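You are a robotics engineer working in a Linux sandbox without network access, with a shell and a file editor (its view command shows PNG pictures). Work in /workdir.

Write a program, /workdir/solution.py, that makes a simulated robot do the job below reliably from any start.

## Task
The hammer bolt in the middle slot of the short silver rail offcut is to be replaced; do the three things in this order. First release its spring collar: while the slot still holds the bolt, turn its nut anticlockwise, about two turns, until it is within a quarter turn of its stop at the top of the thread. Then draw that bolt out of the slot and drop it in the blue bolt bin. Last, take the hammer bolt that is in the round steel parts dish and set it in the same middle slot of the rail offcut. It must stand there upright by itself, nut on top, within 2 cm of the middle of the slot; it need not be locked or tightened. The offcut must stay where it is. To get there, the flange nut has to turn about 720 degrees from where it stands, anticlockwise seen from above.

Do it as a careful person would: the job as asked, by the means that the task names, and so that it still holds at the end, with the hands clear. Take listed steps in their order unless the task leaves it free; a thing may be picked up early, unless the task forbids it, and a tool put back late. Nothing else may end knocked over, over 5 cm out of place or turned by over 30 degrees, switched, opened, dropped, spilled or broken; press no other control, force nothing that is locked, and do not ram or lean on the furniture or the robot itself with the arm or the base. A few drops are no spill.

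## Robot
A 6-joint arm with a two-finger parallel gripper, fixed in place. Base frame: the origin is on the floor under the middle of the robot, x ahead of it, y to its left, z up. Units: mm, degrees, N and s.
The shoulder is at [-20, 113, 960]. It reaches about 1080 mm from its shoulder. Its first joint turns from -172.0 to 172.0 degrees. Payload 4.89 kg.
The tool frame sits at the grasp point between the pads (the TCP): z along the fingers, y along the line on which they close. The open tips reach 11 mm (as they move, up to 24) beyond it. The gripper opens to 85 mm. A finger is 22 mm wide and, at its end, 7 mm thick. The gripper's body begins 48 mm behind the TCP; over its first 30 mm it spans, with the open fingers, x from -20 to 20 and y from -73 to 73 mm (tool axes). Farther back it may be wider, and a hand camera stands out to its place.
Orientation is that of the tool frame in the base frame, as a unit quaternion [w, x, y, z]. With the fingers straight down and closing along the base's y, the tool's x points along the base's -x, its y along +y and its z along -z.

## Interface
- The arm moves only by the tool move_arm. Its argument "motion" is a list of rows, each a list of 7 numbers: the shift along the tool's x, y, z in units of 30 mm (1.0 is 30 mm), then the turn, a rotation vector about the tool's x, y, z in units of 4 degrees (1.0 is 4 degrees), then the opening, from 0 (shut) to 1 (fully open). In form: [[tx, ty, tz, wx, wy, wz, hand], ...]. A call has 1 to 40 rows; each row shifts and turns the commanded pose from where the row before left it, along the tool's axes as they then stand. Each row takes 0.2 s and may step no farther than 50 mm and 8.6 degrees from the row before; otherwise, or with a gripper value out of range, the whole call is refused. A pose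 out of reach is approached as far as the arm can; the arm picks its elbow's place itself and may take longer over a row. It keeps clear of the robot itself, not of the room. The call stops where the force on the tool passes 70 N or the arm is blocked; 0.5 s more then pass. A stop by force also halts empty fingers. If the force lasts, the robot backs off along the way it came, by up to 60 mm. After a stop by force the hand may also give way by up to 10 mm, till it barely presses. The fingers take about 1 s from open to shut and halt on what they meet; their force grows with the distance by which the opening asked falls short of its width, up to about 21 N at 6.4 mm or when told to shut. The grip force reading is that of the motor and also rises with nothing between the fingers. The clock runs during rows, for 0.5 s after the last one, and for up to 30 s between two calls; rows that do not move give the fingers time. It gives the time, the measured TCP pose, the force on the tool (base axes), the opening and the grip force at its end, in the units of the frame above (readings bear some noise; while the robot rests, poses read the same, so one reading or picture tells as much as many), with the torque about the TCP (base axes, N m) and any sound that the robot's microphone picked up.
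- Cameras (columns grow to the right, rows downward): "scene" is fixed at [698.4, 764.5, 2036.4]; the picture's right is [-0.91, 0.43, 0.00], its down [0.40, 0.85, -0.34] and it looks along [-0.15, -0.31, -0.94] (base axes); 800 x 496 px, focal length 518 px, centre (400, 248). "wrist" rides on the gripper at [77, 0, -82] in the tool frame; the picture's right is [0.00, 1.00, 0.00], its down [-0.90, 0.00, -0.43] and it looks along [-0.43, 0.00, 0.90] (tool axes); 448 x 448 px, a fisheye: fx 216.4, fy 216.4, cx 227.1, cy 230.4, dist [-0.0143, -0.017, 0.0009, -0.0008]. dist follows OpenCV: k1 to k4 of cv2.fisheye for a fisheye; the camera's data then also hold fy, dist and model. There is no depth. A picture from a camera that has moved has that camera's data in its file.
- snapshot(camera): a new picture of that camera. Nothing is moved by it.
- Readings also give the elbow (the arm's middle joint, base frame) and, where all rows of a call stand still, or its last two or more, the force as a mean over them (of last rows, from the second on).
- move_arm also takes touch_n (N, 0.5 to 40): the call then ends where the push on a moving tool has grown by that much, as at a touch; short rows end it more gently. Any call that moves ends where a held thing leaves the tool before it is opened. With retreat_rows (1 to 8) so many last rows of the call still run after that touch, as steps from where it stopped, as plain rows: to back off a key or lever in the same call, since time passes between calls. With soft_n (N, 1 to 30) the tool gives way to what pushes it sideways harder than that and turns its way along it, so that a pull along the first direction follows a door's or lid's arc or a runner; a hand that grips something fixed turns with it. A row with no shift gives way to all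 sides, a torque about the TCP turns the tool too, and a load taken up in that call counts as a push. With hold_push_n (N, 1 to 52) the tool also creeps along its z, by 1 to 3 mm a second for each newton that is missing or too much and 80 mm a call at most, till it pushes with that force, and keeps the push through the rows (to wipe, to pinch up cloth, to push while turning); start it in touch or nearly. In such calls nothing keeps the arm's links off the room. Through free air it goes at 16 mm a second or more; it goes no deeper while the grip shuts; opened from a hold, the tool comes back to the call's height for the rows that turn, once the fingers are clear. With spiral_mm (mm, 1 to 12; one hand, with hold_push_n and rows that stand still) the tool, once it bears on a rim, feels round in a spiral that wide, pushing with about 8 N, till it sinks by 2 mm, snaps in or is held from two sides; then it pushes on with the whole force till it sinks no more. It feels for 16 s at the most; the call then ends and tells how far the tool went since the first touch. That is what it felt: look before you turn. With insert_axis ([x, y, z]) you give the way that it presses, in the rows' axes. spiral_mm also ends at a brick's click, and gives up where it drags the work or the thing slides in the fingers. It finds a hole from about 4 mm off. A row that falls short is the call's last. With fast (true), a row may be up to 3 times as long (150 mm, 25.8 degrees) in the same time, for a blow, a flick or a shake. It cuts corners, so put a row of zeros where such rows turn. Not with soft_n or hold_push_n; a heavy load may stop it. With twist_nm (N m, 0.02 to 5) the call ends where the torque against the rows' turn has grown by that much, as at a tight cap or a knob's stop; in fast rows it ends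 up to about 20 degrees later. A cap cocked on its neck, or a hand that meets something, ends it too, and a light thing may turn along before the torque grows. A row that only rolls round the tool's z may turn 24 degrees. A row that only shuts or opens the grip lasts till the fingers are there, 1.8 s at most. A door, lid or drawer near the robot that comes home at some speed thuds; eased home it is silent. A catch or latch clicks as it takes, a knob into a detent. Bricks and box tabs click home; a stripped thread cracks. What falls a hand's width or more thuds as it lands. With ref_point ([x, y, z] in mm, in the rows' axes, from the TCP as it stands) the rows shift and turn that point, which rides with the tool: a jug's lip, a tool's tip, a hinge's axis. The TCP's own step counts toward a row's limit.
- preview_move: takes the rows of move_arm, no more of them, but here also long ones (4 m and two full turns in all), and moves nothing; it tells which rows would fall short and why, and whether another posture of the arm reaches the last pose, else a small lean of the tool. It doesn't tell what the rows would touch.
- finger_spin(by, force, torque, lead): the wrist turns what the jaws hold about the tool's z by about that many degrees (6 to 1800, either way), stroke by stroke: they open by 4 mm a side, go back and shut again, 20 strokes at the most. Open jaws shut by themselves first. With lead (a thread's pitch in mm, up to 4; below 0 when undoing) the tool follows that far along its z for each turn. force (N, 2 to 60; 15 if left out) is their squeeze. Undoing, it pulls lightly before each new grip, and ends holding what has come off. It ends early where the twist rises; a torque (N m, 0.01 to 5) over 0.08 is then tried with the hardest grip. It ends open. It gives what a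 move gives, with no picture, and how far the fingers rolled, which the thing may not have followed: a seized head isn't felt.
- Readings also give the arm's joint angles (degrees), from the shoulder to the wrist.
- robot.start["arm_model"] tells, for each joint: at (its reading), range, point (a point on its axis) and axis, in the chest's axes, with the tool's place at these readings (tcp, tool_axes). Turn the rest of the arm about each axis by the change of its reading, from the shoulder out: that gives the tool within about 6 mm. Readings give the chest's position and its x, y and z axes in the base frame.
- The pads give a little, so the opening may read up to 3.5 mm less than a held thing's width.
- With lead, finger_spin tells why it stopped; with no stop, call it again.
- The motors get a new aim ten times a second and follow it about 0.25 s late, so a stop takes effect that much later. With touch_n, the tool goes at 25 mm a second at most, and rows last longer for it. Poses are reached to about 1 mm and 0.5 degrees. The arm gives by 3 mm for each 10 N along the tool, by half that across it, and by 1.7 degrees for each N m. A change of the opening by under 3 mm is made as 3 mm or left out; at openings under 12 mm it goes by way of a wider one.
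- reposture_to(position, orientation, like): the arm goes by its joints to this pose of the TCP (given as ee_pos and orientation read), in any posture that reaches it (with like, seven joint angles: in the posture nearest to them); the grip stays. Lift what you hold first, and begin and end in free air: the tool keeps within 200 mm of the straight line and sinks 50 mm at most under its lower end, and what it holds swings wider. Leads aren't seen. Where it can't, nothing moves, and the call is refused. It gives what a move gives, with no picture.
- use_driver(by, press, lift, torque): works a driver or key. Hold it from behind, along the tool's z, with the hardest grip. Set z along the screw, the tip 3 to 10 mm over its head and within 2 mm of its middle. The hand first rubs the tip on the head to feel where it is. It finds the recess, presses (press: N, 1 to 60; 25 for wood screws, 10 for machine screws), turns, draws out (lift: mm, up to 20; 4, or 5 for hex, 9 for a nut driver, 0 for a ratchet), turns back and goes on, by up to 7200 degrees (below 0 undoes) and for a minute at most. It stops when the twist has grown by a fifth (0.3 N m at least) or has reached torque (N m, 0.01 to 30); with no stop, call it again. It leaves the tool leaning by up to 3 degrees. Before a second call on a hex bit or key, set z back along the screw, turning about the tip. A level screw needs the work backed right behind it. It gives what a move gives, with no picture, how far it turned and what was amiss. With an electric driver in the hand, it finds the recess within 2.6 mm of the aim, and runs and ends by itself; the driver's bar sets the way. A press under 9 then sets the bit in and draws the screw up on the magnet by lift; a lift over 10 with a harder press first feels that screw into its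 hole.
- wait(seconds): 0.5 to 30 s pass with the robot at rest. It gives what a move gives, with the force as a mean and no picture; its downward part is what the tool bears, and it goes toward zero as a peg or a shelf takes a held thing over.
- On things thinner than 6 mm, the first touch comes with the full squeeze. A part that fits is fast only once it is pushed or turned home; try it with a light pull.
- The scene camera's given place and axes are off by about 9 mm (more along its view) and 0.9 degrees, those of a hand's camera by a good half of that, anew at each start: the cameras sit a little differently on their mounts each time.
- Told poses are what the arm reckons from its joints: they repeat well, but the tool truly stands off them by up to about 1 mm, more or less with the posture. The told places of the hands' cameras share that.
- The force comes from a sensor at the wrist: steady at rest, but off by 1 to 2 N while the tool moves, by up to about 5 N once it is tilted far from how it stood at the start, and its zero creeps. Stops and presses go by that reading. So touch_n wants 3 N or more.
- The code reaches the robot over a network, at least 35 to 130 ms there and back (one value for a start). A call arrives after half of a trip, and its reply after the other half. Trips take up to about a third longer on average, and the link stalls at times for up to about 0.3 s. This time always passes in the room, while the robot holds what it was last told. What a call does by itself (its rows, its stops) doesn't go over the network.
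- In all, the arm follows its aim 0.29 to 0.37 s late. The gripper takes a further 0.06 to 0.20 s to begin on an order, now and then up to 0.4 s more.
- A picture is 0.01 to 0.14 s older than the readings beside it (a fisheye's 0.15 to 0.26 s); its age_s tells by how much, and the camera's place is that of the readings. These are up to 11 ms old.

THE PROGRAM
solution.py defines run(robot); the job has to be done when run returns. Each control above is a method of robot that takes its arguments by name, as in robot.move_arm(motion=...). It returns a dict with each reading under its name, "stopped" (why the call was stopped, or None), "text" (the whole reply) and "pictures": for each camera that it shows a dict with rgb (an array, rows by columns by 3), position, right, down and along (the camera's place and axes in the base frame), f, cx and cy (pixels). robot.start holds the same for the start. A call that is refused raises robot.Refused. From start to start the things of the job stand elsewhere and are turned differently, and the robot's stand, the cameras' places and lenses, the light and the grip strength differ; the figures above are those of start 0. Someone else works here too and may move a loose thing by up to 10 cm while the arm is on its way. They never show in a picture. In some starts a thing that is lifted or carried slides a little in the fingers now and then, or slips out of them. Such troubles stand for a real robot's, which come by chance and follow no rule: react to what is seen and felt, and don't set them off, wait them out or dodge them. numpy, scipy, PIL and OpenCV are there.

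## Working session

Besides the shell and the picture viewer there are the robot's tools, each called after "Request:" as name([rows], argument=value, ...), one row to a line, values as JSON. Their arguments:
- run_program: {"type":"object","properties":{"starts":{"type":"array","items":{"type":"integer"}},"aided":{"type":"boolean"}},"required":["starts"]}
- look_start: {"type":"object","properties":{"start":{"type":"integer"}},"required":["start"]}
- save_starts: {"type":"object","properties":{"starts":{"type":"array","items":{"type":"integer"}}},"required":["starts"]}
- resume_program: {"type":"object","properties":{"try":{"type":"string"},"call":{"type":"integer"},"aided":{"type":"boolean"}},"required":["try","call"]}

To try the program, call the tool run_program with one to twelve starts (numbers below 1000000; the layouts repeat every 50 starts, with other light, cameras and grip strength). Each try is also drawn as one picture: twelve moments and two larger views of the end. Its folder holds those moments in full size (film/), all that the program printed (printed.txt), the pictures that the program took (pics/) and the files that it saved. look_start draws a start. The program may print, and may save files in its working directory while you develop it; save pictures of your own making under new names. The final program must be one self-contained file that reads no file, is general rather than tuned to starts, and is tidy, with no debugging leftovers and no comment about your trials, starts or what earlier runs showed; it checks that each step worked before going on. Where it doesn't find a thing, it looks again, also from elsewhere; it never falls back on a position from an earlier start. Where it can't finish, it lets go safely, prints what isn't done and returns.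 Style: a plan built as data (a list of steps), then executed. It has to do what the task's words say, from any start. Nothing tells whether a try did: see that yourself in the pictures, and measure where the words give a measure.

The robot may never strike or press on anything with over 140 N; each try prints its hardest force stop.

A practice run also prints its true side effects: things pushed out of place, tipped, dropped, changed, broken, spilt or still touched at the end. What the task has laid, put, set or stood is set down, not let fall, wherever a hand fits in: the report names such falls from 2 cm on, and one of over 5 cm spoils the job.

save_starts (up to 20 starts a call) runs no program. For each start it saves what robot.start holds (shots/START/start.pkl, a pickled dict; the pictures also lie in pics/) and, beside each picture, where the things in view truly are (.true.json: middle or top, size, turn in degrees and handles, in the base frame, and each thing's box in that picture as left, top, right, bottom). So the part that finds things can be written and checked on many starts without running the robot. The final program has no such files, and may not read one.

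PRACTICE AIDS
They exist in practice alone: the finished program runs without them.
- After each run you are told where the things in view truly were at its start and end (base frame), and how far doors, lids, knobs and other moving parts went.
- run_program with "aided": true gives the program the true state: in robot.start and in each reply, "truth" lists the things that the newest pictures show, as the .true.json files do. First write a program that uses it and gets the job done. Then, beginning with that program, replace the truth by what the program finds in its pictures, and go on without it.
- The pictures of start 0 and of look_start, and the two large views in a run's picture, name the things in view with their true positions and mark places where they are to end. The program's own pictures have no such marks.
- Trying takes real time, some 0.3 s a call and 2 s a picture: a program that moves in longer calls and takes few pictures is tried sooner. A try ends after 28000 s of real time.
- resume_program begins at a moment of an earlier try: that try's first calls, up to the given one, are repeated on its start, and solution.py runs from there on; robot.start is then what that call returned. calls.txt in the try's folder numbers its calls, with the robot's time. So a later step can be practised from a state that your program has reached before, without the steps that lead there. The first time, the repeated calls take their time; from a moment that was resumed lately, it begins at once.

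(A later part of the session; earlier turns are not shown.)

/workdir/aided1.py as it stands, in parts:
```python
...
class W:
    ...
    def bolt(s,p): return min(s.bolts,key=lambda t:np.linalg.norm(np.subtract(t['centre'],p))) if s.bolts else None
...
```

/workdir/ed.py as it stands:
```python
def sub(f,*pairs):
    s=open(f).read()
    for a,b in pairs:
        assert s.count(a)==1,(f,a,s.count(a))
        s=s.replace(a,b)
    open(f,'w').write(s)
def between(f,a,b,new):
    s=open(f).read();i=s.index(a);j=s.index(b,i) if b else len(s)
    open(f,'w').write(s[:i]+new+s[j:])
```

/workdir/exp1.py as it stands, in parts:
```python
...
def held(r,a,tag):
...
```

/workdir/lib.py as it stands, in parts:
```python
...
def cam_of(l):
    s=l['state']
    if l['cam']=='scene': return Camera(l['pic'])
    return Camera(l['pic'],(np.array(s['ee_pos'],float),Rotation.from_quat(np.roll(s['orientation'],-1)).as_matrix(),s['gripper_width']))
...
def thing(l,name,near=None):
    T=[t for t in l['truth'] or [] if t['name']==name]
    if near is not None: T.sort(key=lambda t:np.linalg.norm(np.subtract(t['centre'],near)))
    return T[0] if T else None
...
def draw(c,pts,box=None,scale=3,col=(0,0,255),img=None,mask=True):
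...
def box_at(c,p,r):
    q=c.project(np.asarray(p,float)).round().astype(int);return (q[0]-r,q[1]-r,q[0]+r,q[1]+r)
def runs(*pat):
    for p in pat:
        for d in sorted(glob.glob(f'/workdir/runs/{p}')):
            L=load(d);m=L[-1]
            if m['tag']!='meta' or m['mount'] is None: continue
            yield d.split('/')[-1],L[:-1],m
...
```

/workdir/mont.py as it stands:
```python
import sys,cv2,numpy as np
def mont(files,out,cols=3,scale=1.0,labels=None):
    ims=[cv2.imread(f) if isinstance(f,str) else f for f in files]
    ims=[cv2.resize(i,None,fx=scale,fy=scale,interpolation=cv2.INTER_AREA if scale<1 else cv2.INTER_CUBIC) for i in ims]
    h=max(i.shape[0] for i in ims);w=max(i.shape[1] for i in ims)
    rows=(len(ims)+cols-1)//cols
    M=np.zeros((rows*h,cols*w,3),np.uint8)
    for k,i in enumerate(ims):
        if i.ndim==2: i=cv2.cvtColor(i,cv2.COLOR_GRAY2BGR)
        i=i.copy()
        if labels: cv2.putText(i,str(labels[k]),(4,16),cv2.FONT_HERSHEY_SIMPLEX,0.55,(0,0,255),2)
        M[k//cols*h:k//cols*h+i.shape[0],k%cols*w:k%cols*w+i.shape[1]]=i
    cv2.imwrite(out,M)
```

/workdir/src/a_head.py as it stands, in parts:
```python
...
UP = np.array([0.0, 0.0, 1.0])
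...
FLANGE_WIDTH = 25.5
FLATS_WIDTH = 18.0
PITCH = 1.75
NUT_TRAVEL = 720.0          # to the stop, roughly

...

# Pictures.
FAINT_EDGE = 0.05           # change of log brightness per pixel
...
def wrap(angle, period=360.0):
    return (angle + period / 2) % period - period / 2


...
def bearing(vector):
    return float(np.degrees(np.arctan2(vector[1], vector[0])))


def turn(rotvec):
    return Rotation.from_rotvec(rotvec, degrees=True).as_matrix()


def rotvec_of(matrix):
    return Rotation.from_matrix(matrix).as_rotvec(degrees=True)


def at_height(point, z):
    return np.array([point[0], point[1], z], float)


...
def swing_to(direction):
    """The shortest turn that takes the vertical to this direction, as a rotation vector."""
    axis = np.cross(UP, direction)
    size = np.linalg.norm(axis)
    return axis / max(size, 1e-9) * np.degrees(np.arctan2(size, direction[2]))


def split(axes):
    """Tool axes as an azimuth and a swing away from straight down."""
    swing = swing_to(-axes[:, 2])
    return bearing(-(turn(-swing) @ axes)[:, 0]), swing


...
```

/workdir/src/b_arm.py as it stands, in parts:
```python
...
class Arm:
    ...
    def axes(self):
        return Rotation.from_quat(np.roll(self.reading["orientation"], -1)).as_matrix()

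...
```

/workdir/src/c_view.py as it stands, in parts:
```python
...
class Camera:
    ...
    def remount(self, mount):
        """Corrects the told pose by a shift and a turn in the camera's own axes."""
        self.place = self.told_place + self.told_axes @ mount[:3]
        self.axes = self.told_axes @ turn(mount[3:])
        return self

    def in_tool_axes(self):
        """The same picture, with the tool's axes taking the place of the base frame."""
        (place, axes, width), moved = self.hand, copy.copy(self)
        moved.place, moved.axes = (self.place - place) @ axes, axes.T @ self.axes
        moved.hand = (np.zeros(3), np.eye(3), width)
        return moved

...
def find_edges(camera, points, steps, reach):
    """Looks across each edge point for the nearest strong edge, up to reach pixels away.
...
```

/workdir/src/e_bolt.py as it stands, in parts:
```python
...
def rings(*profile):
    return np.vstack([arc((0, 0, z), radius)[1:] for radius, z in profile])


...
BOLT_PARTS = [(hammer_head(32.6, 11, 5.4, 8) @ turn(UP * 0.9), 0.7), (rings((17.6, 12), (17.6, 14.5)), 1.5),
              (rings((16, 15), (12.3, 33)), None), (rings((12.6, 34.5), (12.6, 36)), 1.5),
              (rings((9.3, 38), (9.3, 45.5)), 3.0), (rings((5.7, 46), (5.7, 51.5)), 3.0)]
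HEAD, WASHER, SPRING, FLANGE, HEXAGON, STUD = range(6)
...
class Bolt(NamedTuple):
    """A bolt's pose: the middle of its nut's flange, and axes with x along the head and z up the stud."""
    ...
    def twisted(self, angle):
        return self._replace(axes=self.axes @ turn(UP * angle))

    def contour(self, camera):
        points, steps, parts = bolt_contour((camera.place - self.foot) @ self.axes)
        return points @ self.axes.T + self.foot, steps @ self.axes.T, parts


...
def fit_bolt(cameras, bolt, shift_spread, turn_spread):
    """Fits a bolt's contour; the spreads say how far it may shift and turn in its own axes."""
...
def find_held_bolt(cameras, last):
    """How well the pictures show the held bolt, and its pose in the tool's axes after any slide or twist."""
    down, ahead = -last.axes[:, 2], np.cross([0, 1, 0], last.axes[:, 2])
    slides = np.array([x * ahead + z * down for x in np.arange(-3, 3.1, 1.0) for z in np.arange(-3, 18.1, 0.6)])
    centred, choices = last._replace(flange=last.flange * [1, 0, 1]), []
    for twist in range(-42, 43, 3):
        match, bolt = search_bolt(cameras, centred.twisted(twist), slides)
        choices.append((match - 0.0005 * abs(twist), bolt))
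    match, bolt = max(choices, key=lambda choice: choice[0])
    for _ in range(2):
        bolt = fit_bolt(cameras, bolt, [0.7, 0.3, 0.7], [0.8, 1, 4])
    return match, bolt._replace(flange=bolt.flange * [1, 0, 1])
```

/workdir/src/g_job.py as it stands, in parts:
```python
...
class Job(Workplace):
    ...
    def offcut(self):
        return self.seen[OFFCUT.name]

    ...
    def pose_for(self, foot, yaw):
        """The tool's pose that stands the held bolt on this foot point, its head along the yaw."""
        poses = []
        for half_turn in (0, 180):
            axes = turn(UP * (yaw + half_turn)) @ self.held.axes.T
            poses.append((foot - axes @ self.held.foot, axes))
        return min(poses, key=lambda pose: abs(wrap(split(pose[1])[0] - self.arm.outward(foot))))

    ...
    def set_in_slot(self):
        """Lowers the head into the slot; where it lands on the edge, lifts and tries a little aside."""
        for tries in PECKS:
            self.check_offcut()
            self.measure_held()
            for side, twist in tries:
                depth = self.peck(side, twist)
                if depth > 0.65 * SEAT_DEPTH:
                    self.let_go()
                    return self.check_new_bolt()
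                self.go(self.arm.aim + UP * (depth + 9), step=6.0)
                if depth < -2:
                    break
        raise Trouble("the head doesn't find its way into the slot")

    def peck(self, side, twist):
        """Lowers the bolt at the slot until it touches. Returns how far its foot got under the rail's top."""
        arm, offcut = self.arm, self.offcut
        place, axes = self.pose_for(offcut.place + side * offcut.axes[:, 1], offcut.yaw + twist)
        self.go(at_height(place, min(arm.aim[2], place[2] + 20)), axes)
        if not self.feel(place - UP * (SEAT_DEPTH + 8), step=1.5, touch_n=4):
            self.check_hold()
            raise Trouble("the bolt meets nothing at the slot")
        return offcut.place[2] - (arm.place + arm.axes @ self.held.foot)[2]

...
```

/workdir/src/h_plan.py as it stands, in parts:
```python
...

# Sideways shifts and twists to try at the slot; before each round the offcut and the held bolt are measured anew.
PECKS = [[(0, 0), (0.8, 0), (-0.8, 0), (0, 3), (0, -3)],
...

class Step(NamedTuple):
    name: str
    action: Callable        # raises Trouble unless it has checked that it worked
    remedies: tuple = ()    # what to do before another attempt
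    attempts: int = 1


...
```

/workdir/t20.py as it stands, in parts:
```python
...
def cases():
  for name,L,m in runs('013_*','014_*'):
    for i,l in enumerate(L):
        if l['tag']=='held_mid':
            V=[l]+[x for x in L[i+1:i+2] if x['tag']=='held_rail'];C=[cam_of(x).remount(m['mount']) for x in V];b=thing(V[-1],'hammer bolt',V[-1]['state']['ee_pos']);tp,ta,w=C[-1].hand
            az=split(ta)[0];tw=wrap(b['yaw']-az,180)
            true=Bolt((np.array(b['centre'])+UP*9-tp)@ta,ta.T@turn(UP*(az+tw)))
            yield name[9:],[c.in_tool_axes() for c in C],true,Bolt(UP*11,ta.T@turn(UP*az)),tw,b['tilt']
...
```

View /workdir/runs/015_start0/film.png

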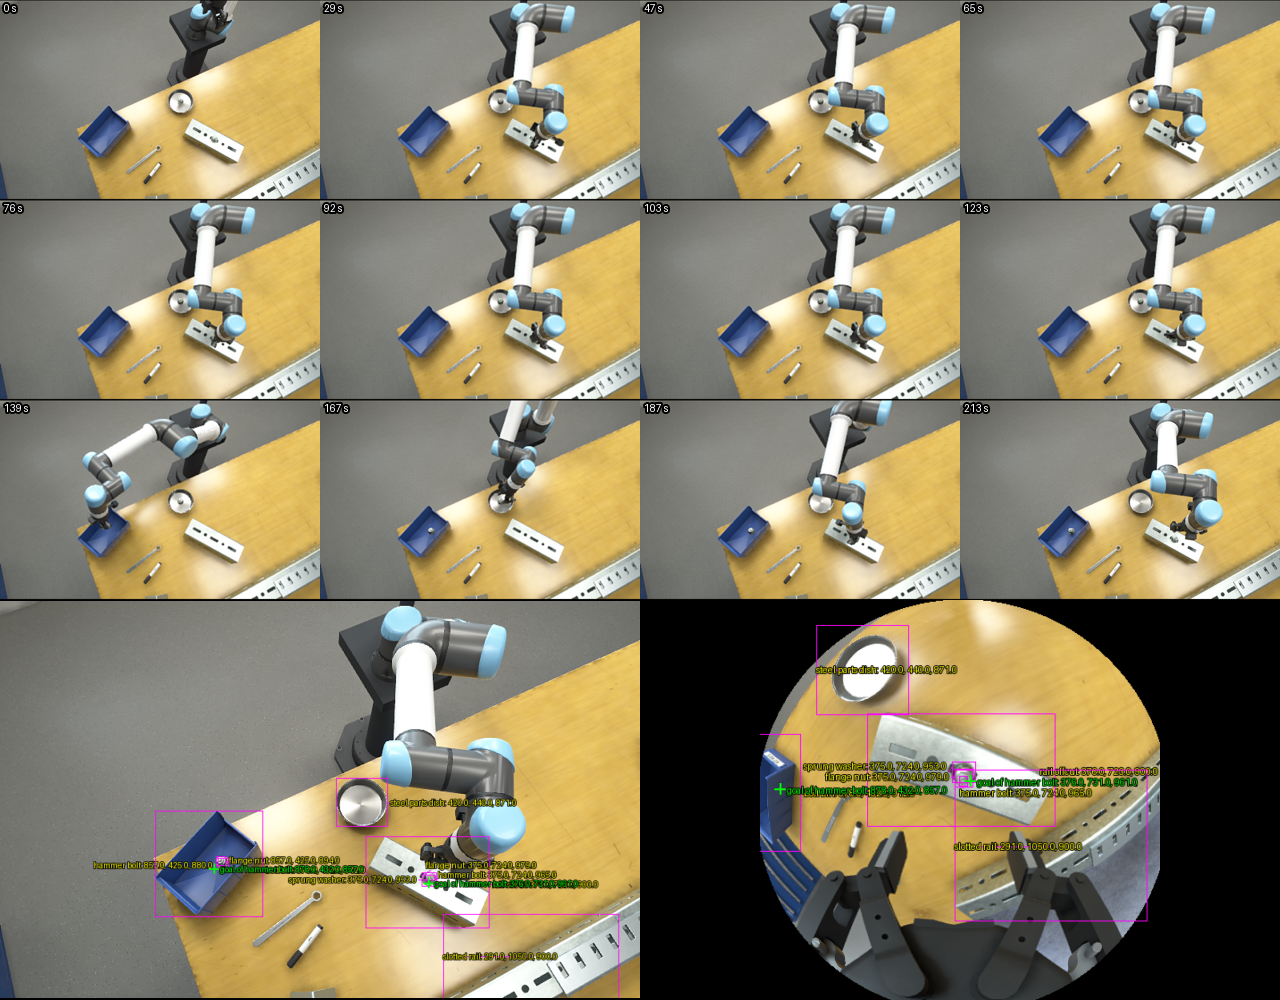

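```bash
cd /workdir && cut -c1-190 runs/015_start1/trace.txt | sed -n '70,140p'
```

```text
59 snap 7 wrist find
# > standing_bolt
# > look_round
60 12 [13.4, 8.0, 121.7, 9.7, -16.5, 60.9] 70 > t 152.9 [413.3, 444.4, 955.5] az -23.0 tilt 20.2 F [-0.1, -0.2, 0.2] Mz 0.01 w 70.6 0.1 j6 67.5  
61 snap 8 wrist look_round
62 12 [-0.4, -7.9, 0.1, -18.8, 0.0, -57.0] 70 > t 156.1 [414.8, 436.5, 955.5] az 37.1 tilt 19.9 F [-0.5, 0.0, 0.6] Mz -0.02 w 70.6 0.0 j6 0.1  
63 snap 9 wrist look_round
64 12 [-0.4, -7.9, 0.1, -18.8, 0.0, -57.0] 70 > t 159.4 [421.7, 433.8, 955.3] az 96.9 tilt 19.8 F [0.4, -0.1, 0.5] Mz 0.02 w 70.6 0.0 j6 -67.6  
65 snap 10 wrist look_round
# > take_standing
66 18 [0.6, 8.3, 7.4, 25.8, -0.0, 90.5] 46 > t 165.1 [415.4, 440.5, 948.5] az 3.1 tilt 19.8 F [-0.3, -0.2, 0.1] Mz 0.0 w 46.4 0.1 j6 37.9  
67 6 10 [13.7, -0.0, 37.6, 0.0, 0.0, 0.0] 46 > t 167.9 [414.8, 440.7, 907.9] az 3.3 tilt 19.8 F [-0.1, -0.1, 0.4] Mz -0.01 w 46.4 0.1 j6 37.9  
68 1 [0.0, 0.0, 0.0, 0.0, 0.0, 0.0] 0 > t 169.4 [414.7, 440.7, 907.9] az 3.3 tilt 19.8 F [0.1, -0.3, 0.3] Mz 0.0 w 25.4 22.0 j6 37.9  
69 4 [-6.8, 0.0, -18.8, 0.0, 0.0, 0.0] 0 > t 170.9 [414.6, 440.5, 927.9] az 3.3 tilt 19.7 F [-0.2, -0.1, -0.9] Mz -0.02 w 25.4 21.6 j6 37.9  
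# > set_in_slot
# > check_offcut
# > find
70 5 [-43.0, 0.0, -118.1, 0.0, 0.0, 0.0] 0 > t 172.7 [415.4, 440.4, 1053.3] az 3.3 tilt 19.7 F [0.0, 0.1, -0.6] Mz -0.02 w 25.4 22.0 j6 37.9  
71 12 [-99.1, 316.5, -25.7, -18.3, 0.0, -55.2] 0 > t 175.8 [329.7, 772.7, 1107.7] az 61.1 tilt 19.9 F [0.5, -0.6, -0.8] Mz 0.03 w 25.4 21.7 j6 0.2  
72 2 [-0.8, -1.0, -1.7, 0.0, 0.0, 0.0] 0 > t 177.0 [331.2, 772.2, 1110.0] az 61.0 tilt 19.9 F [0.0, -0.3, -0.4] Mz 0.0 w 25.4 21.1 j6 0.1  
73 snap 11 wrist find
# > measure_held
74 17 [77.2, 53.7, 44.9, -24.7, -0.0, -83.9] 0 > t 183.1 [287.2, 693.0, 1046.2] az 148.3 tilt 19.9 F [0.4, 0.3, -0.6] Mz 0.03 w 25.4 21.9 j6 -94.0  
75 snap 12 wrist measure_held
76 3 [-0.0, -62.0, 0.0, 0.0, 0.0, 0.0] 0 > t 184.5 [319.6, 745.6, 1045.5] az 148.3 tilt 19.9 F [0.3, -0.3, -0.8] Mz -0.01 w 25.4 21.5 j6 -93.6  
77 snap 13 wrist measure_held
# held [-1.8 -0.  10.6] twist 1.2 lean 20
78 3 [11.8, -27.9, 28.7, 0.5, 0.2, 1.1] 0 > t 187.1 [334.9, 769.4, 1014.2] az 147.2 tilt 19.8 F [0.3, 0.2, -0.9] Mz 0.03 w 25.4 21.5 j6 -92.4  
79 4 26 [13.2, 0.0, 36.7, -0.0, -0.0, 0.0] 0 > t 191.2 [335.2, 769.3, 993.2] az 147.2 tilt 19.9 F [0.6, -0.5, 1.3] Mz 0.02 w 25.4 21.8 j6 -92.4 stopped in row 18: the force on the tool chang
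# peck (0, 0) 0.7
80 3 [-3.3, -0.0, -9.2, 0.0, 0.0, 0.0] 0 > t 192.6 [335.3, 769.2, 1002.8] az 147.2 tilt 19.8 F [0.3, 0.1, -1.2] Mz -0.01 w 25.4 22.1 j6 -92.4  
81 2 [-0.3, -0.9, 0.1, 0.0, 0.0, -0.0] 0 > t 193.7 [335.8, 769.7, 1002.8] az 147.2 tilt 19.8 F [0.3, 0.0, -0.8] Mz -0.02 w 25.4 22.1 j6 -92.4  
82 4 19 [9.5, 0.0, 26.3, -0.0, -0.0, 0.0] 0 > t 196.3 [335.7, 769.8, 993.2] az 147.2 tilt 19.9 F [0.6, 0.5, 1.1] Mz 0.05 w 25.4 21.7 j6 -92.4 stopped in row 10: the force on the tool changed
# peck (0.8, 0) 0.7
83 3 [-3.3, -0.0, -9.2, 0.0, 0.0, 0.0] 0 > t 197.7 [335.6, 770.0, 1002.9] az 147.2 tilt 19.8 F [0.8, -0.2, -0.7] Mz 0.02 w 25.4 21.5 j6 -92.4  
84 2 [-0.4, 1.4, 0.1, 0.0, 0.0, -0.0] 0 > t 198.8 [334.7, 768.7, 1003.2] az 147.2 tilt 19.8 F [0.7, 0.0, -1.0] Mz 0.02 w 25.4 22.0 j6 -92.4  
85 4 19 [9.5, 0.0, 26.3, -0.0, -0.0, 0.0] 0 > t 201.4 [334.9, 769.2, 993.1] az 147.2 tilt 19.9 F [0.5, 0.2, 1.1] Mz 0.05 w 25.4 21.4 j6 -92.4 stopped in row 10: the force on the tool changed
# peck (-0.8, 0) 0.8
86 3 [-3.3, -0.0, -9.2, 0.0, 0.0, 0.0] 0 > t 202.8 [334.6, 769.1, 1002.8] az 147.2 tilt 19.8 F [0.7, 0.2, -0.9] Mz 0.04 w 25.4 21.7 j6 -92.4  
87 2 [-0.1, -0.6, 0.0, -1.0, -0.0, -2.8] 0 > t 203.9 [334.7, 769.4, 1003.3] az 150.2 tilt 19.8 F [0.7, 0.1, -0.9] Mz 0.02 w 25.4 22.1 j6 -95.6  
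88 4 19 [9.5, 0.0, 26.3, -0.0, -0.0, -0.0] 0 > t 206.4 [334.8, 769.5, 993.3] az 150.2 tilt 19.9 F [0.7, 0.0, 0.9] Mz 0.02 w 25.4 22.2 j6 -95.6 stopped in row 10: the force on the tool change
# peck (0, 3) 0.6
89 3 [-3.3, -0.0, -9.1, 0.0, 0.0, 0.0] 0 > t 207.8 [334.9, 769.6, 1002.6] az 150.2 tilt 19.8 F [0.9, 0.0, -0.7] Mz 0.01 w 25.4 22.4 j6 -95.6  
90 3 [0.2, 0.1, -0.1, 2.0, 0.0, 5.6] 0 > t 209.1 [334.7, 769.4, 1002.6] az 144.4 tilt 19.8 F [0.7, 0.1, -0.8] Mz 0.02 w 25.4 21.5 j6 -89.3  
91 4 19 [9.5, 0.0, 26.3, -0.0, -0.0, -0.0] 0 > t 211.6 [334.5, 769.3, 993.2] az 144.4 tilt 19.8 F [0.8, -0.1, 0.7] Mz 0.04 w 25.4 22.0 j6 -89.4 stopped in row 9: the force on the tool change
# peck (0, -3) 0.7
92 3 [-3.3, -0.0, -9.2, 0.0, 0.0, 0.0] 0 > t 212.9 [334.8, 769.1, 1002.7] az 144.4 tilt 19.8 F [0.5, -0.1, -0.9] Mz 0.01 w 25.4 22.3 j6 -89.4  
# > check_offcut
# > find
93 16 [-34.1, 2.5, -101.1, 23.8, -0.1, 79.7] 0 > t 216.9 [331.0, 773.0, 1109.5] az 61.0 tilt 19.9 F [-0.3, -0.6, -0.9] Mz 0.01 w 25.4 22.1 j6 0.2  
94 snap 14 wrist find
# > measure_held
95 17 [79.1, 52.4, 45.2, -24.3, 0.1, -82.7] 0 > t 223.0 [287.9, 693.3, 1044.1] az 147.1 tilt 19.8 F [1.1, 0.3, -0.7] Mz 0.04 w 25.4 22.0 j6 -92.7  
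96 snap 15 wrist measure_held
97 3 [-1.2, -62.0, 0.5, 0.0, 0.0, 0.0] 0 > t 224.4 [320.6, 746.0, 1043.7] az 147.1 tilt 19.8 F [0.7, -0.2, -0.8] Mz 0.02 w 25.4 21.7 j6 -92.4  
98 snap 16 wrist measure_held
# held [-2.3 -0.  10.8] twist 1.0 lean 20
99 3 [10.4, -28.0, 28.3, -0.1, -0.8, -0.2] 0 > t 227.4 [336.0, 769.0, 1013.3] az 147.5 tilt 20.6 F [0.5, -0.2, -0.7] Mz 0.02 w 25.4 21.5 j6 -93.1  
100 4 26 [13.7, 0.0, 36.5, -0.0, -0.0, 0.0] 0 > t 231.5 [335.7, 769.4, 993.3] az 147.5 tilt 20.6 F [0.5, -0.2, 1.5] Mz 0.03 w 25.4 22.0 j6 -93.1 stopped in row 18: the force on the tool chan
# peck (0, 0) 0.5
101 3 [-3.4, -0.0, -8.9, 0.0, 0.0, 0.0] 0 > t 232.9 [335.8, 769.3, 1002.8] az 147.5 tilt 20.5 F [0.5, 0.0, -0.8] Mz 0.01 w 25.4 21.4 j6 -93.1  
102 2 [0.1, -0.8, -0.0, -0.9, -0.0, -2.3] 0 > t 234.0 [336.4, 770.2, 1003.4] az 149.9 tilt 20.5 F [0.5, -0.2, -0.8] Mz 0.0 w 25.4 21.6 j6 -95.5  
103 4 19 [9.9, 0.0, 26.2, -0.0, -0.0, -0.0] 0 > t 236.5 [336.1, 770.6, 993.2] az 149.9 tilt 20.5 F [0.2, 0.1, 0.8] Mz 0.03 w 25.4 22.1 j6 -95.4 stopped in row 10: the force on the tool chang
# peck (0.7, 2.5) 0.6
104 3 [-3.4, -0.0, -9.0, 0.0, 0.0, 0.0] 0 > t 237.8 [335.9, 770.1, 1002.8] az 149.9 tilt 20.5 F [0.8, 0.1, -1.0] Mz 0.03 w 25.4 21.5 j6 -95.5  
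105 2 [0.3, 2.4, -0.1, 1.8, 0.0, 4.7] 0 > t 239.0 [335.1, 767.8, 1003.2] az 145.1 tilt 20.5 F [0.6, 0.2, -0.7] Mz 0.03 w 25.4 22.1 j6 -90.5  
106 4 19 [9.9, 0.0, 26.2, 0.0, -0.0, 0.0] 0 > t 241.5 [335.1, 767.8, 993.6] az 145.1 tilt 20.5 F [0.3, -0.1, 0.7] Mz 0.01 w 25.4 21.6 j6 -90.4 stopped in row 10: the force on the tool change
# peck (-0.7, -2.5) 0.2
107 3 [-3.3, -0.0, -8.6, 0.0, 0.0, 0.0] 0 > t 242.9 [335.0, 767.9, 1002.8] az 145.1 tilt 20.5 F [0.5, -0.6, -1.0] Mz -0.01 w 25.4 21.8 j6 -90.4  
108 2 [-0.3, -1.9, 0.1, -0.0, 0.0, -0.0] 0 > t 244.0 [335.5, 769.6, 1002.0] az 145.1 tilt 20.5 F [0.7, -0.3, -0.3] Mz -0.01 w 25.4 21.8 j6 -90.4  
109 4 19 [9.9, 0.0, 26.2, 0.0, -0.0, -0.0] 0 > t 246.7 [335.1, 769.8, 993.3] az 145.1 tilt 20.5 F [0.9, 0.0, 1.0] Mz 0.04 w 25.4 21.6 j6 -90.4 stopped in row 10: the force on the tool change
```

```bash
cd /workdir && cat > t23.py <<'E'
from lib import *
import sys
for name,L,m in runs(*sys.argv[1:]):
    op,oy=m['seen']['rail offcut']
    T=[thing(l,'rail offcut') for l in L if thing(l,'rail offcut')]
    if not T: continue
    t=T[-1];o=[f"{name} off {((op-at_height(t['centre'],950))@turn(UP*t['yaw'])).round(1)} {wrap(oy-t['yaw'],180):.1f}"]
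    V=[l for l in L if l['tag']=='measure_held']
    for a,b in zip(V[::2],V[1::2]):
        C=[cam_of(x).remount(m['mount']) for x in (a,b)];tp,ta,w=C[-1].hand;az=split(ta)[0];tb=thing(b,'hammer bolt',tp)
        mt,B=find_held_bolt([c.in_tool_axes() for c in C],Bolt(UP*11,ta.T@turn(UP*az)));W=Bolt(tp+ta@B.flange,ta@B.axes)
        o.append(f"| m{mt:.2f} tw{wrap(tb['yaw']-az,180):.1f} e{wrap(bearing(W.axes[:,0])-tb['yaw'],180):.1f} c{((W.flange-9*W.axes[:,2]-tb['centre'])@turn(UP*az)).round(1)} tilt {tb['tilt']} {(turn(UP*-az)@swing_to(W.axes[:,2]))[:2].round(1)}")
    print(*o)
E
python t23.py '015_*'; ls runs/015_start0/film; python - <<'E'
import cv2,glob
im=cv2.imread('/workdir/runs/015_start0/film.png')[720:830,860:1200];cv2.imwrite('/workdir/v/a.png',cv2.resize(im,None,fx=4,fy=4,interpolation=cv2.INTER_CUBIC))
E
```

```text
015_start0 off [-0.2  0.3 -0.3] -0.8 | m0.41 tw-0.2 e1.6 c[-1.  -0.1 -0.4] tilt 1 [-0.2 -0.5]
015_start1 off [-0.5  0.1 -0.4] 0.6 | m0.46 tw-3.3 e4.1 c[ 1.   0.1 -0.9] tilt 1 [-0.1 -0.2] | m0.45 tw-3.1 e3.7 c[ 0.7  0.5 -0.6] tilt 1 [-0.2  0.2]
015_start8 off [ 0.9  0.4 -0.2] -0.5 | m0.46 tw-0.5 e-1.0 c[-1.1 -0.2 -0.7] tilt 0 [-0.1 -0.1]
00_0s.png
01_29s.png
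02_47s.png
03_65s.png
04_76s.png
05_92s.png
06_103s.png
07_123s.png
08_139s.png
09_167s.png
10_187s.png
11_213s.png
```

View /workdir/v/a.png

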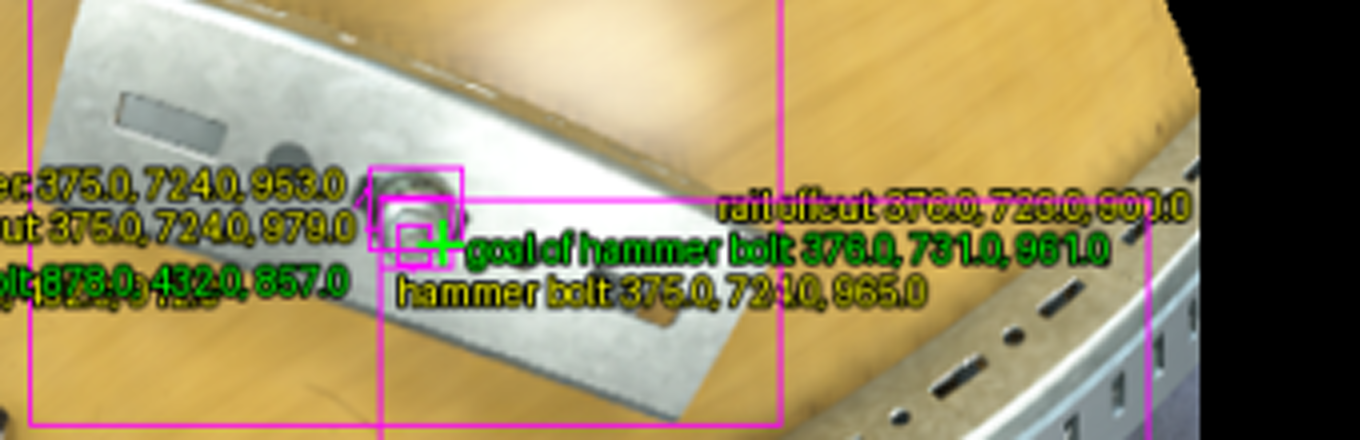

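```bash
cd /workdir && cat > t24.py <<'E'
from lib import *
import sys
ims=[]
for name,L,m in runs(*sys.argv[1:]):
    V=[l for l in L if l['tag']=='measure_held']
    for a,b in list(zip(V[::2],V[1::2]))[:1]:
        C=[cam_of(x).remount(m['mount']) for x in (a,b)];tp,ta,w=C[-1].hand;az=split(ta)[0];tb=thing(b,'hammer bolt',tp)
        C=[c.in_tool_axes() for c in C]
        mt,B=find_held_bolt(C,Bolt(UP*11,ta.T@turn(UP*az)))
        for c in C:
            box=box_at(c,B.flange-14*B.axes[:,2],42)
            ims.append(draw(c,None,box,scale=4.5))
            im=draw(c,B.contour(c)[0],box,scale=4.5)
            if tb: im=draw(c,B.twisted(wrap(tb['yaw']-bearing(ta@B.axes[:,0]),180)).contour(c)[0],box,scale=4.5,img=im,col=(0,255,0))
            ims.append(im)
mont(ims,'v/a.png',4)
E
python t24.py '015_*'
```

```text
(no output)
```

View /workdir/v/a.png

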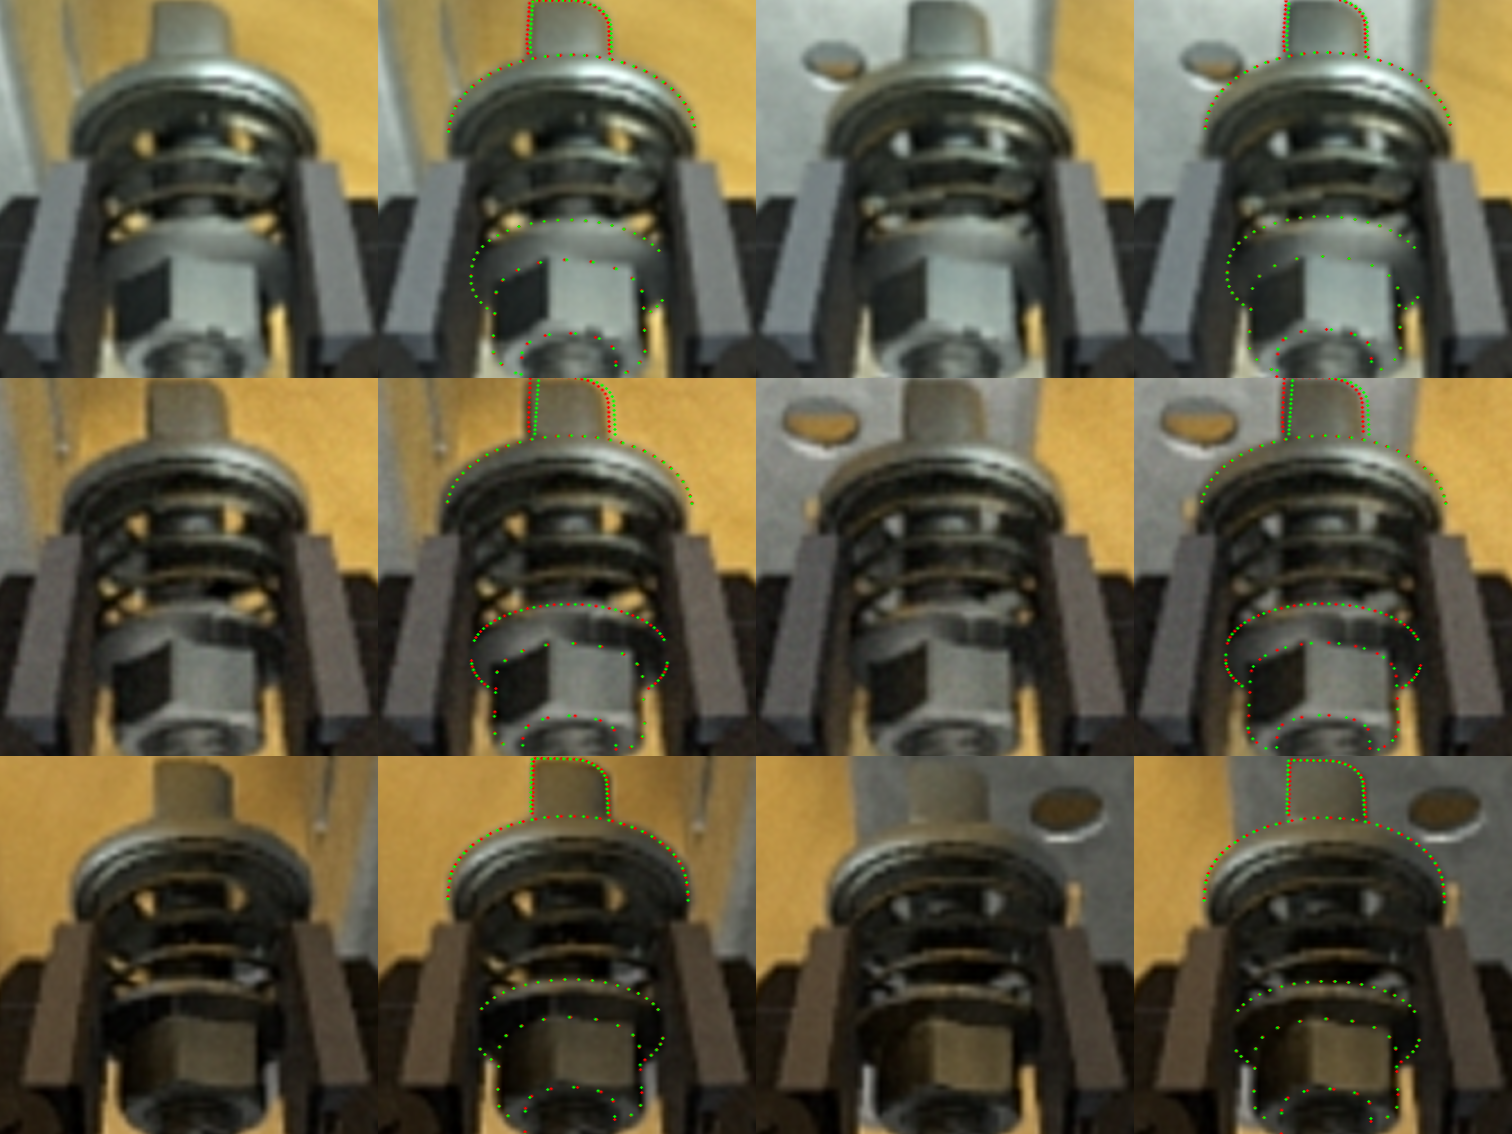

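```bash
cd /workdir && cat > t25.py <<'E'
from t20 import *
import sys
def cases2(*pat):
  for name,L,m in runs(*pat):
    V=[l for l in L if l['tag']=='measure_held']
    for a,b in list(zip(V[::2],V[1::2])):
        C=[cam_of(x).remount(m['mount']) for x in (a,b)];tp,ta,w=C[-1].hand;az=split(ta)[0];tb=thing(b,'hammer bolt',tp)
        if not tb: continue
        tw=wrap(tb['yaw']-az,180)
        yield name[9:],[c.in_tool_axes() for c in C],Bolt((np.array(tb['centre'])+UP*9-tp)@ta,ta.T@turn(UP*(az+tw))),Bolt(UP*11,ta.T@turn(UP*az)),tw,tb['tilt']
if __name__=='__main__':
  D=[]
  for name,C,true,nom,tw,tilt in [*cases(),*cases2('015_*')]:
    start=nom if abs(tw)<30 else nom.twisted(tw*0.7)
    mt,B=find_held_bolt(C,start);D.append((name,C,true,B,tilt))
  for ys,roll,n in((.3,.8,2),(1,.3,3),(1,.8,3),(2,1.5,3),(2,.8,5)):
    E=[];Y=[]
    for name,C,true,B,tilt in D:
        for _ in range(n): B=fit_bolt(C,B,[.7,ys,.7],[roll,1,4])
        rv=rotvec_of(true.axes.T@B.axes);E.append(wrap(rv[2],180));Y.append((B.flange-9*B.axes[:,2]-true.flange)[1])
    print(ys,roll,'rms',np.sqrt(np.mean(np.square(E))).round(2),np.std(Y).round(2),' '.join(f'{e:.1f}' for e in E))
E
python t25.py
```

```text
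0.3 0.8 rms 1.86 0.42 0.1 0.7 1.5 -1.5 -2.6 2.6 -3.4 -1.5 -0.2 0.7 0.8 0.7 -0.4 -1.2 1.2 1.7 1.2 1.1 -1.2 -1.4 -2.8 -0.7 -1.7 -3.0 1.6 4.0 3.4 -0.8
1 0.3 rms 1.83 0.5 0.3 0.3 1.1 -1.0 -2.3 2.9 -3.3 -0.7 0.5 2.4 1.6 0.8 -0.7 -0.9 0.6 1.7 1.1 1.7 -0.7 -0.8 -2.9 -0.4 -2.0 -3.1 1.7 3.5 3.1 -0.3
1 0.8 rms 1.87 0.51 -0.3 0.7 1.5 -1.8 -2.9 2.6 -3.5 -1.8 -0.4 2.6 1.5 1.1 -0.8 -1.4 1.1 1.2 1.0 0.8 -1.1 -1.7 -2.3 -0.7 -1.2 -2.8 1.7 3.4 3.1 -0.1
2 1.5 rms 1.97 0.52 -0.7 1.0 1.7 -2.5 -3.2 2.1 -3.6 -2.5 -1.6 2.9 1.6 1.2 -0.8 -1.5 1.6 1.1 1.0 0.4 -1.4 -2.3 -2.0 -0.9 -0.5 -2.3 1.6 3.3 3.0 -0.9
2 0.8 rms 1.95 0.52 -0.7 1.0 1.7 -2.4 -3.2 2.6 -3.6 -2.2 -1.2 2.8 1.8 1.4 -0.8 -1.5 1.1 1.1 1.0 0.5 -1.3 -2.2 -1.8 -0.8 -0.7 -2.6 1.6 3.4 2.9 0.1
```

```bash
cd /workdir && cat > t26.py <<'E'
from t25 import *
ims=[]
for name,C,true,nom,tw,tilt in list(cases2('015_start1','015_start0'))[::2]:
    mt,B=find_held_bolt(C,nom)
    for _ in range(3): B=fit_bolt(C,B,[.7,1,.7],[.8,1,4])
    print(B.flange.round(2),rotvec_of(nom.axes.T@B.axes).round(1))
    for c in C:
        box=box_at(c,B.flange-14*B.axes[:,2],48);P,S,_=B.contour(c)
        im=draw(c,P,box,scale=6)
        px,ac,w=find_edges(c,P,S,2.0)
        for p,ww in zip(px,w):
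            q=(p-box[:2])*6+2.5
            if ww>.05: cv2.circle(im,(int(q[0]),int(q[1])),2,(0,int(255*ww),0),-1)
        ims.append(im)
mont(ims,'v/a.png',2)
E
python t26.py
```

```text
[-1.71 -0.48 10.44] [-0.2 -0.4  0.1]
[-1.08  0.23 10.53] [-0.3 -0.7  1.5]
```

View /workdir/v/a.png

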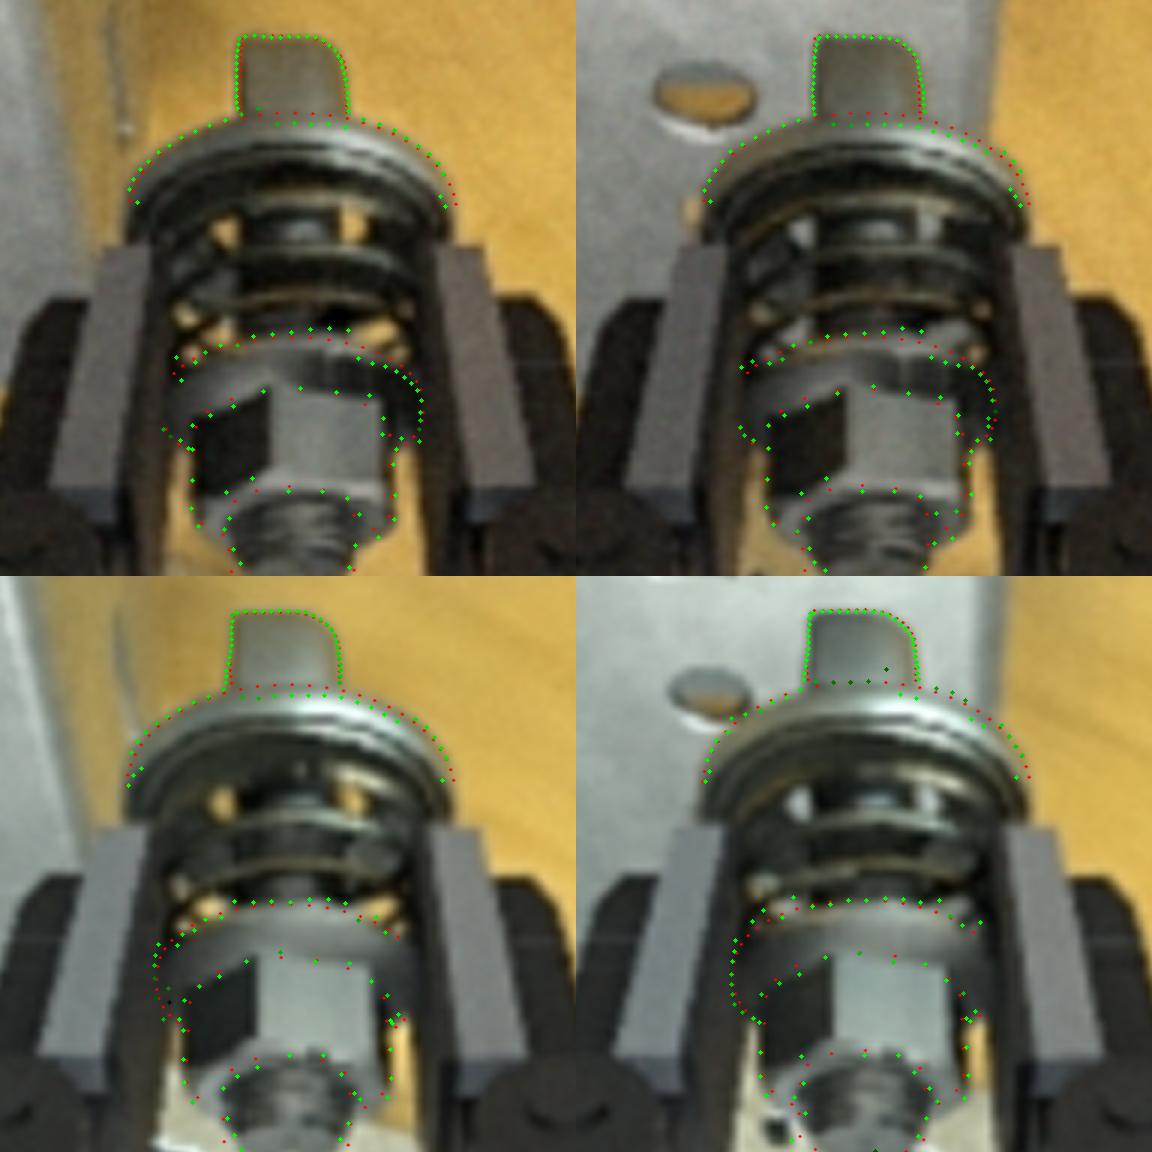

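```bash
cd /workdir && cat > t27.py <<'E'
from t25 import *
import lib
D=[]
for name,C,true,nom,tw,tilt in [*cases(),*cases2('015_*')]:
    start=nom if abs(tw)<30 else nom.twisted(tw*0.7)
    mt,B=find_held_bolt(C,start);D.append((name,C,true,B,tilt))
P0=list(BOLT_PARTS)
for off in (25,120):
  for name,C,true,B,tilt in D:
    for c in C: c.tones=np.log(c.rgb+off)*(off+90)/115
  for sr,wr,ws in((16,17.6,1.5),(14,17.6,1.5),(14,17.4,.7),(14,17.8,.7)):
    BOLT_PARTS[SPRING]=(rings((sr,15),(12.3,33)),None);BOLT_PARTS[WASHER]=(rings((wr,12),(wr,14.5)),ws)
    E=[];Y=[]
    for name,C,true,B,tilt in D:
        for _ in range(3): B=fit_bolt(C,B,[.7,.7,.7],[.6,1,4])
        rv=rotvec_of(true.axes.T@B.axes);E.append(wrap(rv[2],180));Y.append((B.flange-9*B.axes[:,2]-true.flange)[1])
    print(off,sr,wr,'rms',np.sqrt(np.mean(np.square(E))).round(2),np.mean(E).round(2),np.std(Y).round(2),' '.join(f'{e:.1f}' for e in E))
E
python t27.py
```

```text
25 16 17.6 rms 1.83 0.03 0.5 -0.0 0.5 1.3 -1.5 -2.6 2.7 -3.5 -1.5 -0.0 2.2 1.5 1.0 -0.7 -1.2 0.9 1.5 1.1 1.0 -1.0 -1.4 -2.7 -0.5 -1.6 -2.9 1.8 3.4 3.1 -0.2
25 14 17.6 rms 1.83 0.03 0.5 -0.0 0.5 1.3 -1.5 -2.6 2.7 -3.5 -1.5 -0.0 2.2 1.5 1.0 -0.7 -1.2 0.9 1.5 1.1 1.0 -1.0 -1.4 -2.7 -0.5 -1.6 -2.9 1.8 3.4 3.1 -0.2
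25 14 17.4 rms 1.91 -0.1 0.45 -0.1 0.8 1.9 -1.6 -2.9 2.5 -3.8 -2.1 0.1 -0.9 2.6 2.4 0.2 -0.4 1.5 2.1 1.3 1.9 -1.0 -2.0 -3.6 -0.2 -0.8 -3.7 -0.6 1.6 1.5 0.3
25 14 17.8 rms 1.99 -0.19 0.47 -0.5 0.5 0.8 -2.4 -3.3 1.5 -3.7 -1.9 -1.3 2.5 2.8 0.1 -0.9 -1.6 1.3 0.7 0.7 0.3 -1.3 -2.2 -1.9 -0.7 -1.6 -1.8 2.1 3.7 3.9 -1.3
120 16 17.6 rms 1.78 0.16 0.48 0.3 0.7 1.5 -1.4 -2.5 2.4 -3.2 -1.2 0.2 0.9 1.1 1.7 -0.3 -0.9 1.0 1.8 1.3 1.5 -0.6 -1.2 -2.5 -0.4 -1.6 -2.9 1.9 3.5 3.3 -0.1
120 14 17.6 rms 1.78 0.16 0.48 0.3 0.7 1.5 -1.4 -2.5 2.4 -3.2 -1.2 0.2 0.9 1.1 1.7 -0.3 -0.9 1.0 1.8 1.3 1.5 -0.6 -1.2 -2.5 -0.4 -1.6 -2.9 1.9 3.5 3.3 -0.1
120 14 17.4 rms 2.0 0.2 0.43 0.2 1.1 2.0 -1.2 -2.6 2.8 -3.5 -1.6 1.4 -0.9 2.6 3.4 0.5 0.1 1.8 2.5 1.5 2.3 -0.6 -1.6 -3.4 -0.1 -0.8 -3.9 -0.1 2.1 1.6 0.2
120 14 17.8 rms 1.93 0.04 0.46 -0.1 0.8 1.0 -2.1 -3.0 1.4 -3.4 -1.6 -1.0 2.8 3.1 0.9 -0.5 -1.4 1.5 1.0 1.0 0.5 -0.9 -2.1 -1.7 -0.6 -1.4 -2.0 2.2 3.6 3.8 -0.9
```

```bash
cd /workdir && python - <<'E'
from ed import *
sub('src/e_bolt.py',("[0.7, 0.3, 0.7], [0.8, 1, 4]","[0.7, 0.7, 0.7], [0.6, 1, 4]"),("return match, bolt._replace(flange=bolt.flange * [1, 0, 1])","return match, bolt"))
sub('src/a_head.py',("FLATS_WIDTH = 18.0\n","FLATS_WIDTH = 18.0\nHEAD_LENGTH = 34.0\n"),
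("# Pictures.","""# Sideways shifts of the head's near and far end to try at the slot, the likeliest first.
PECKS = sorted(itertools.product(np.arange(-2, 3) * 1.2, np.arange(-3, 4) * 1.2),
               key=lambda ends: np.hypot(ends[0] / 0.7, ends[1] / 1.1))

# Pictures."""))
between('src/h_plan.py',"# Sideways shifts","class Step","")
sub('src/g_job.py',("for tries in PECKS:","for count in (5, 9, 15, 27):"),
("for side, twist in tries:\n                depth = self.peck(side, twist)","for near, far in PECKS[:count]:\n                depth = self.peck(near, far)"),
("def peck(self, side, twist):","def peck(self, near, far):"),
("        place, axes = self.pose_for(offcut.place + side * offcut.axes[:, 1], offcut.yaw + twist)\n","""        place, axes = self.pose_for(offcut.place, offcut.yaw + np.degrees((far - near) / HEAD_LENGTH))
        place = place + axes @ self.held.axes[:, 1] * (near + far) / 2
"""))
E
./build.sh dev.py && python -c "
from lib import *;print([(round(a,1),round(b,1)) for a,b in np.array(PECKS[:15]).tolist()])"
```

```text
[(0.0, 0.0), (0.0, -1.2), (0.0, 1.2), (-1.2, 0.0), (1.2, 0.0), (-1.2, -1.2), (-1.2, 1.2), (1.2, -1.2), (1.2, 1.2), (0.0, -2.4), (0.0, 2.4), (-1.2, -2.4), (-1.2, 2.4), (1.2, -2.4), (1.2, 2.4)]
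```

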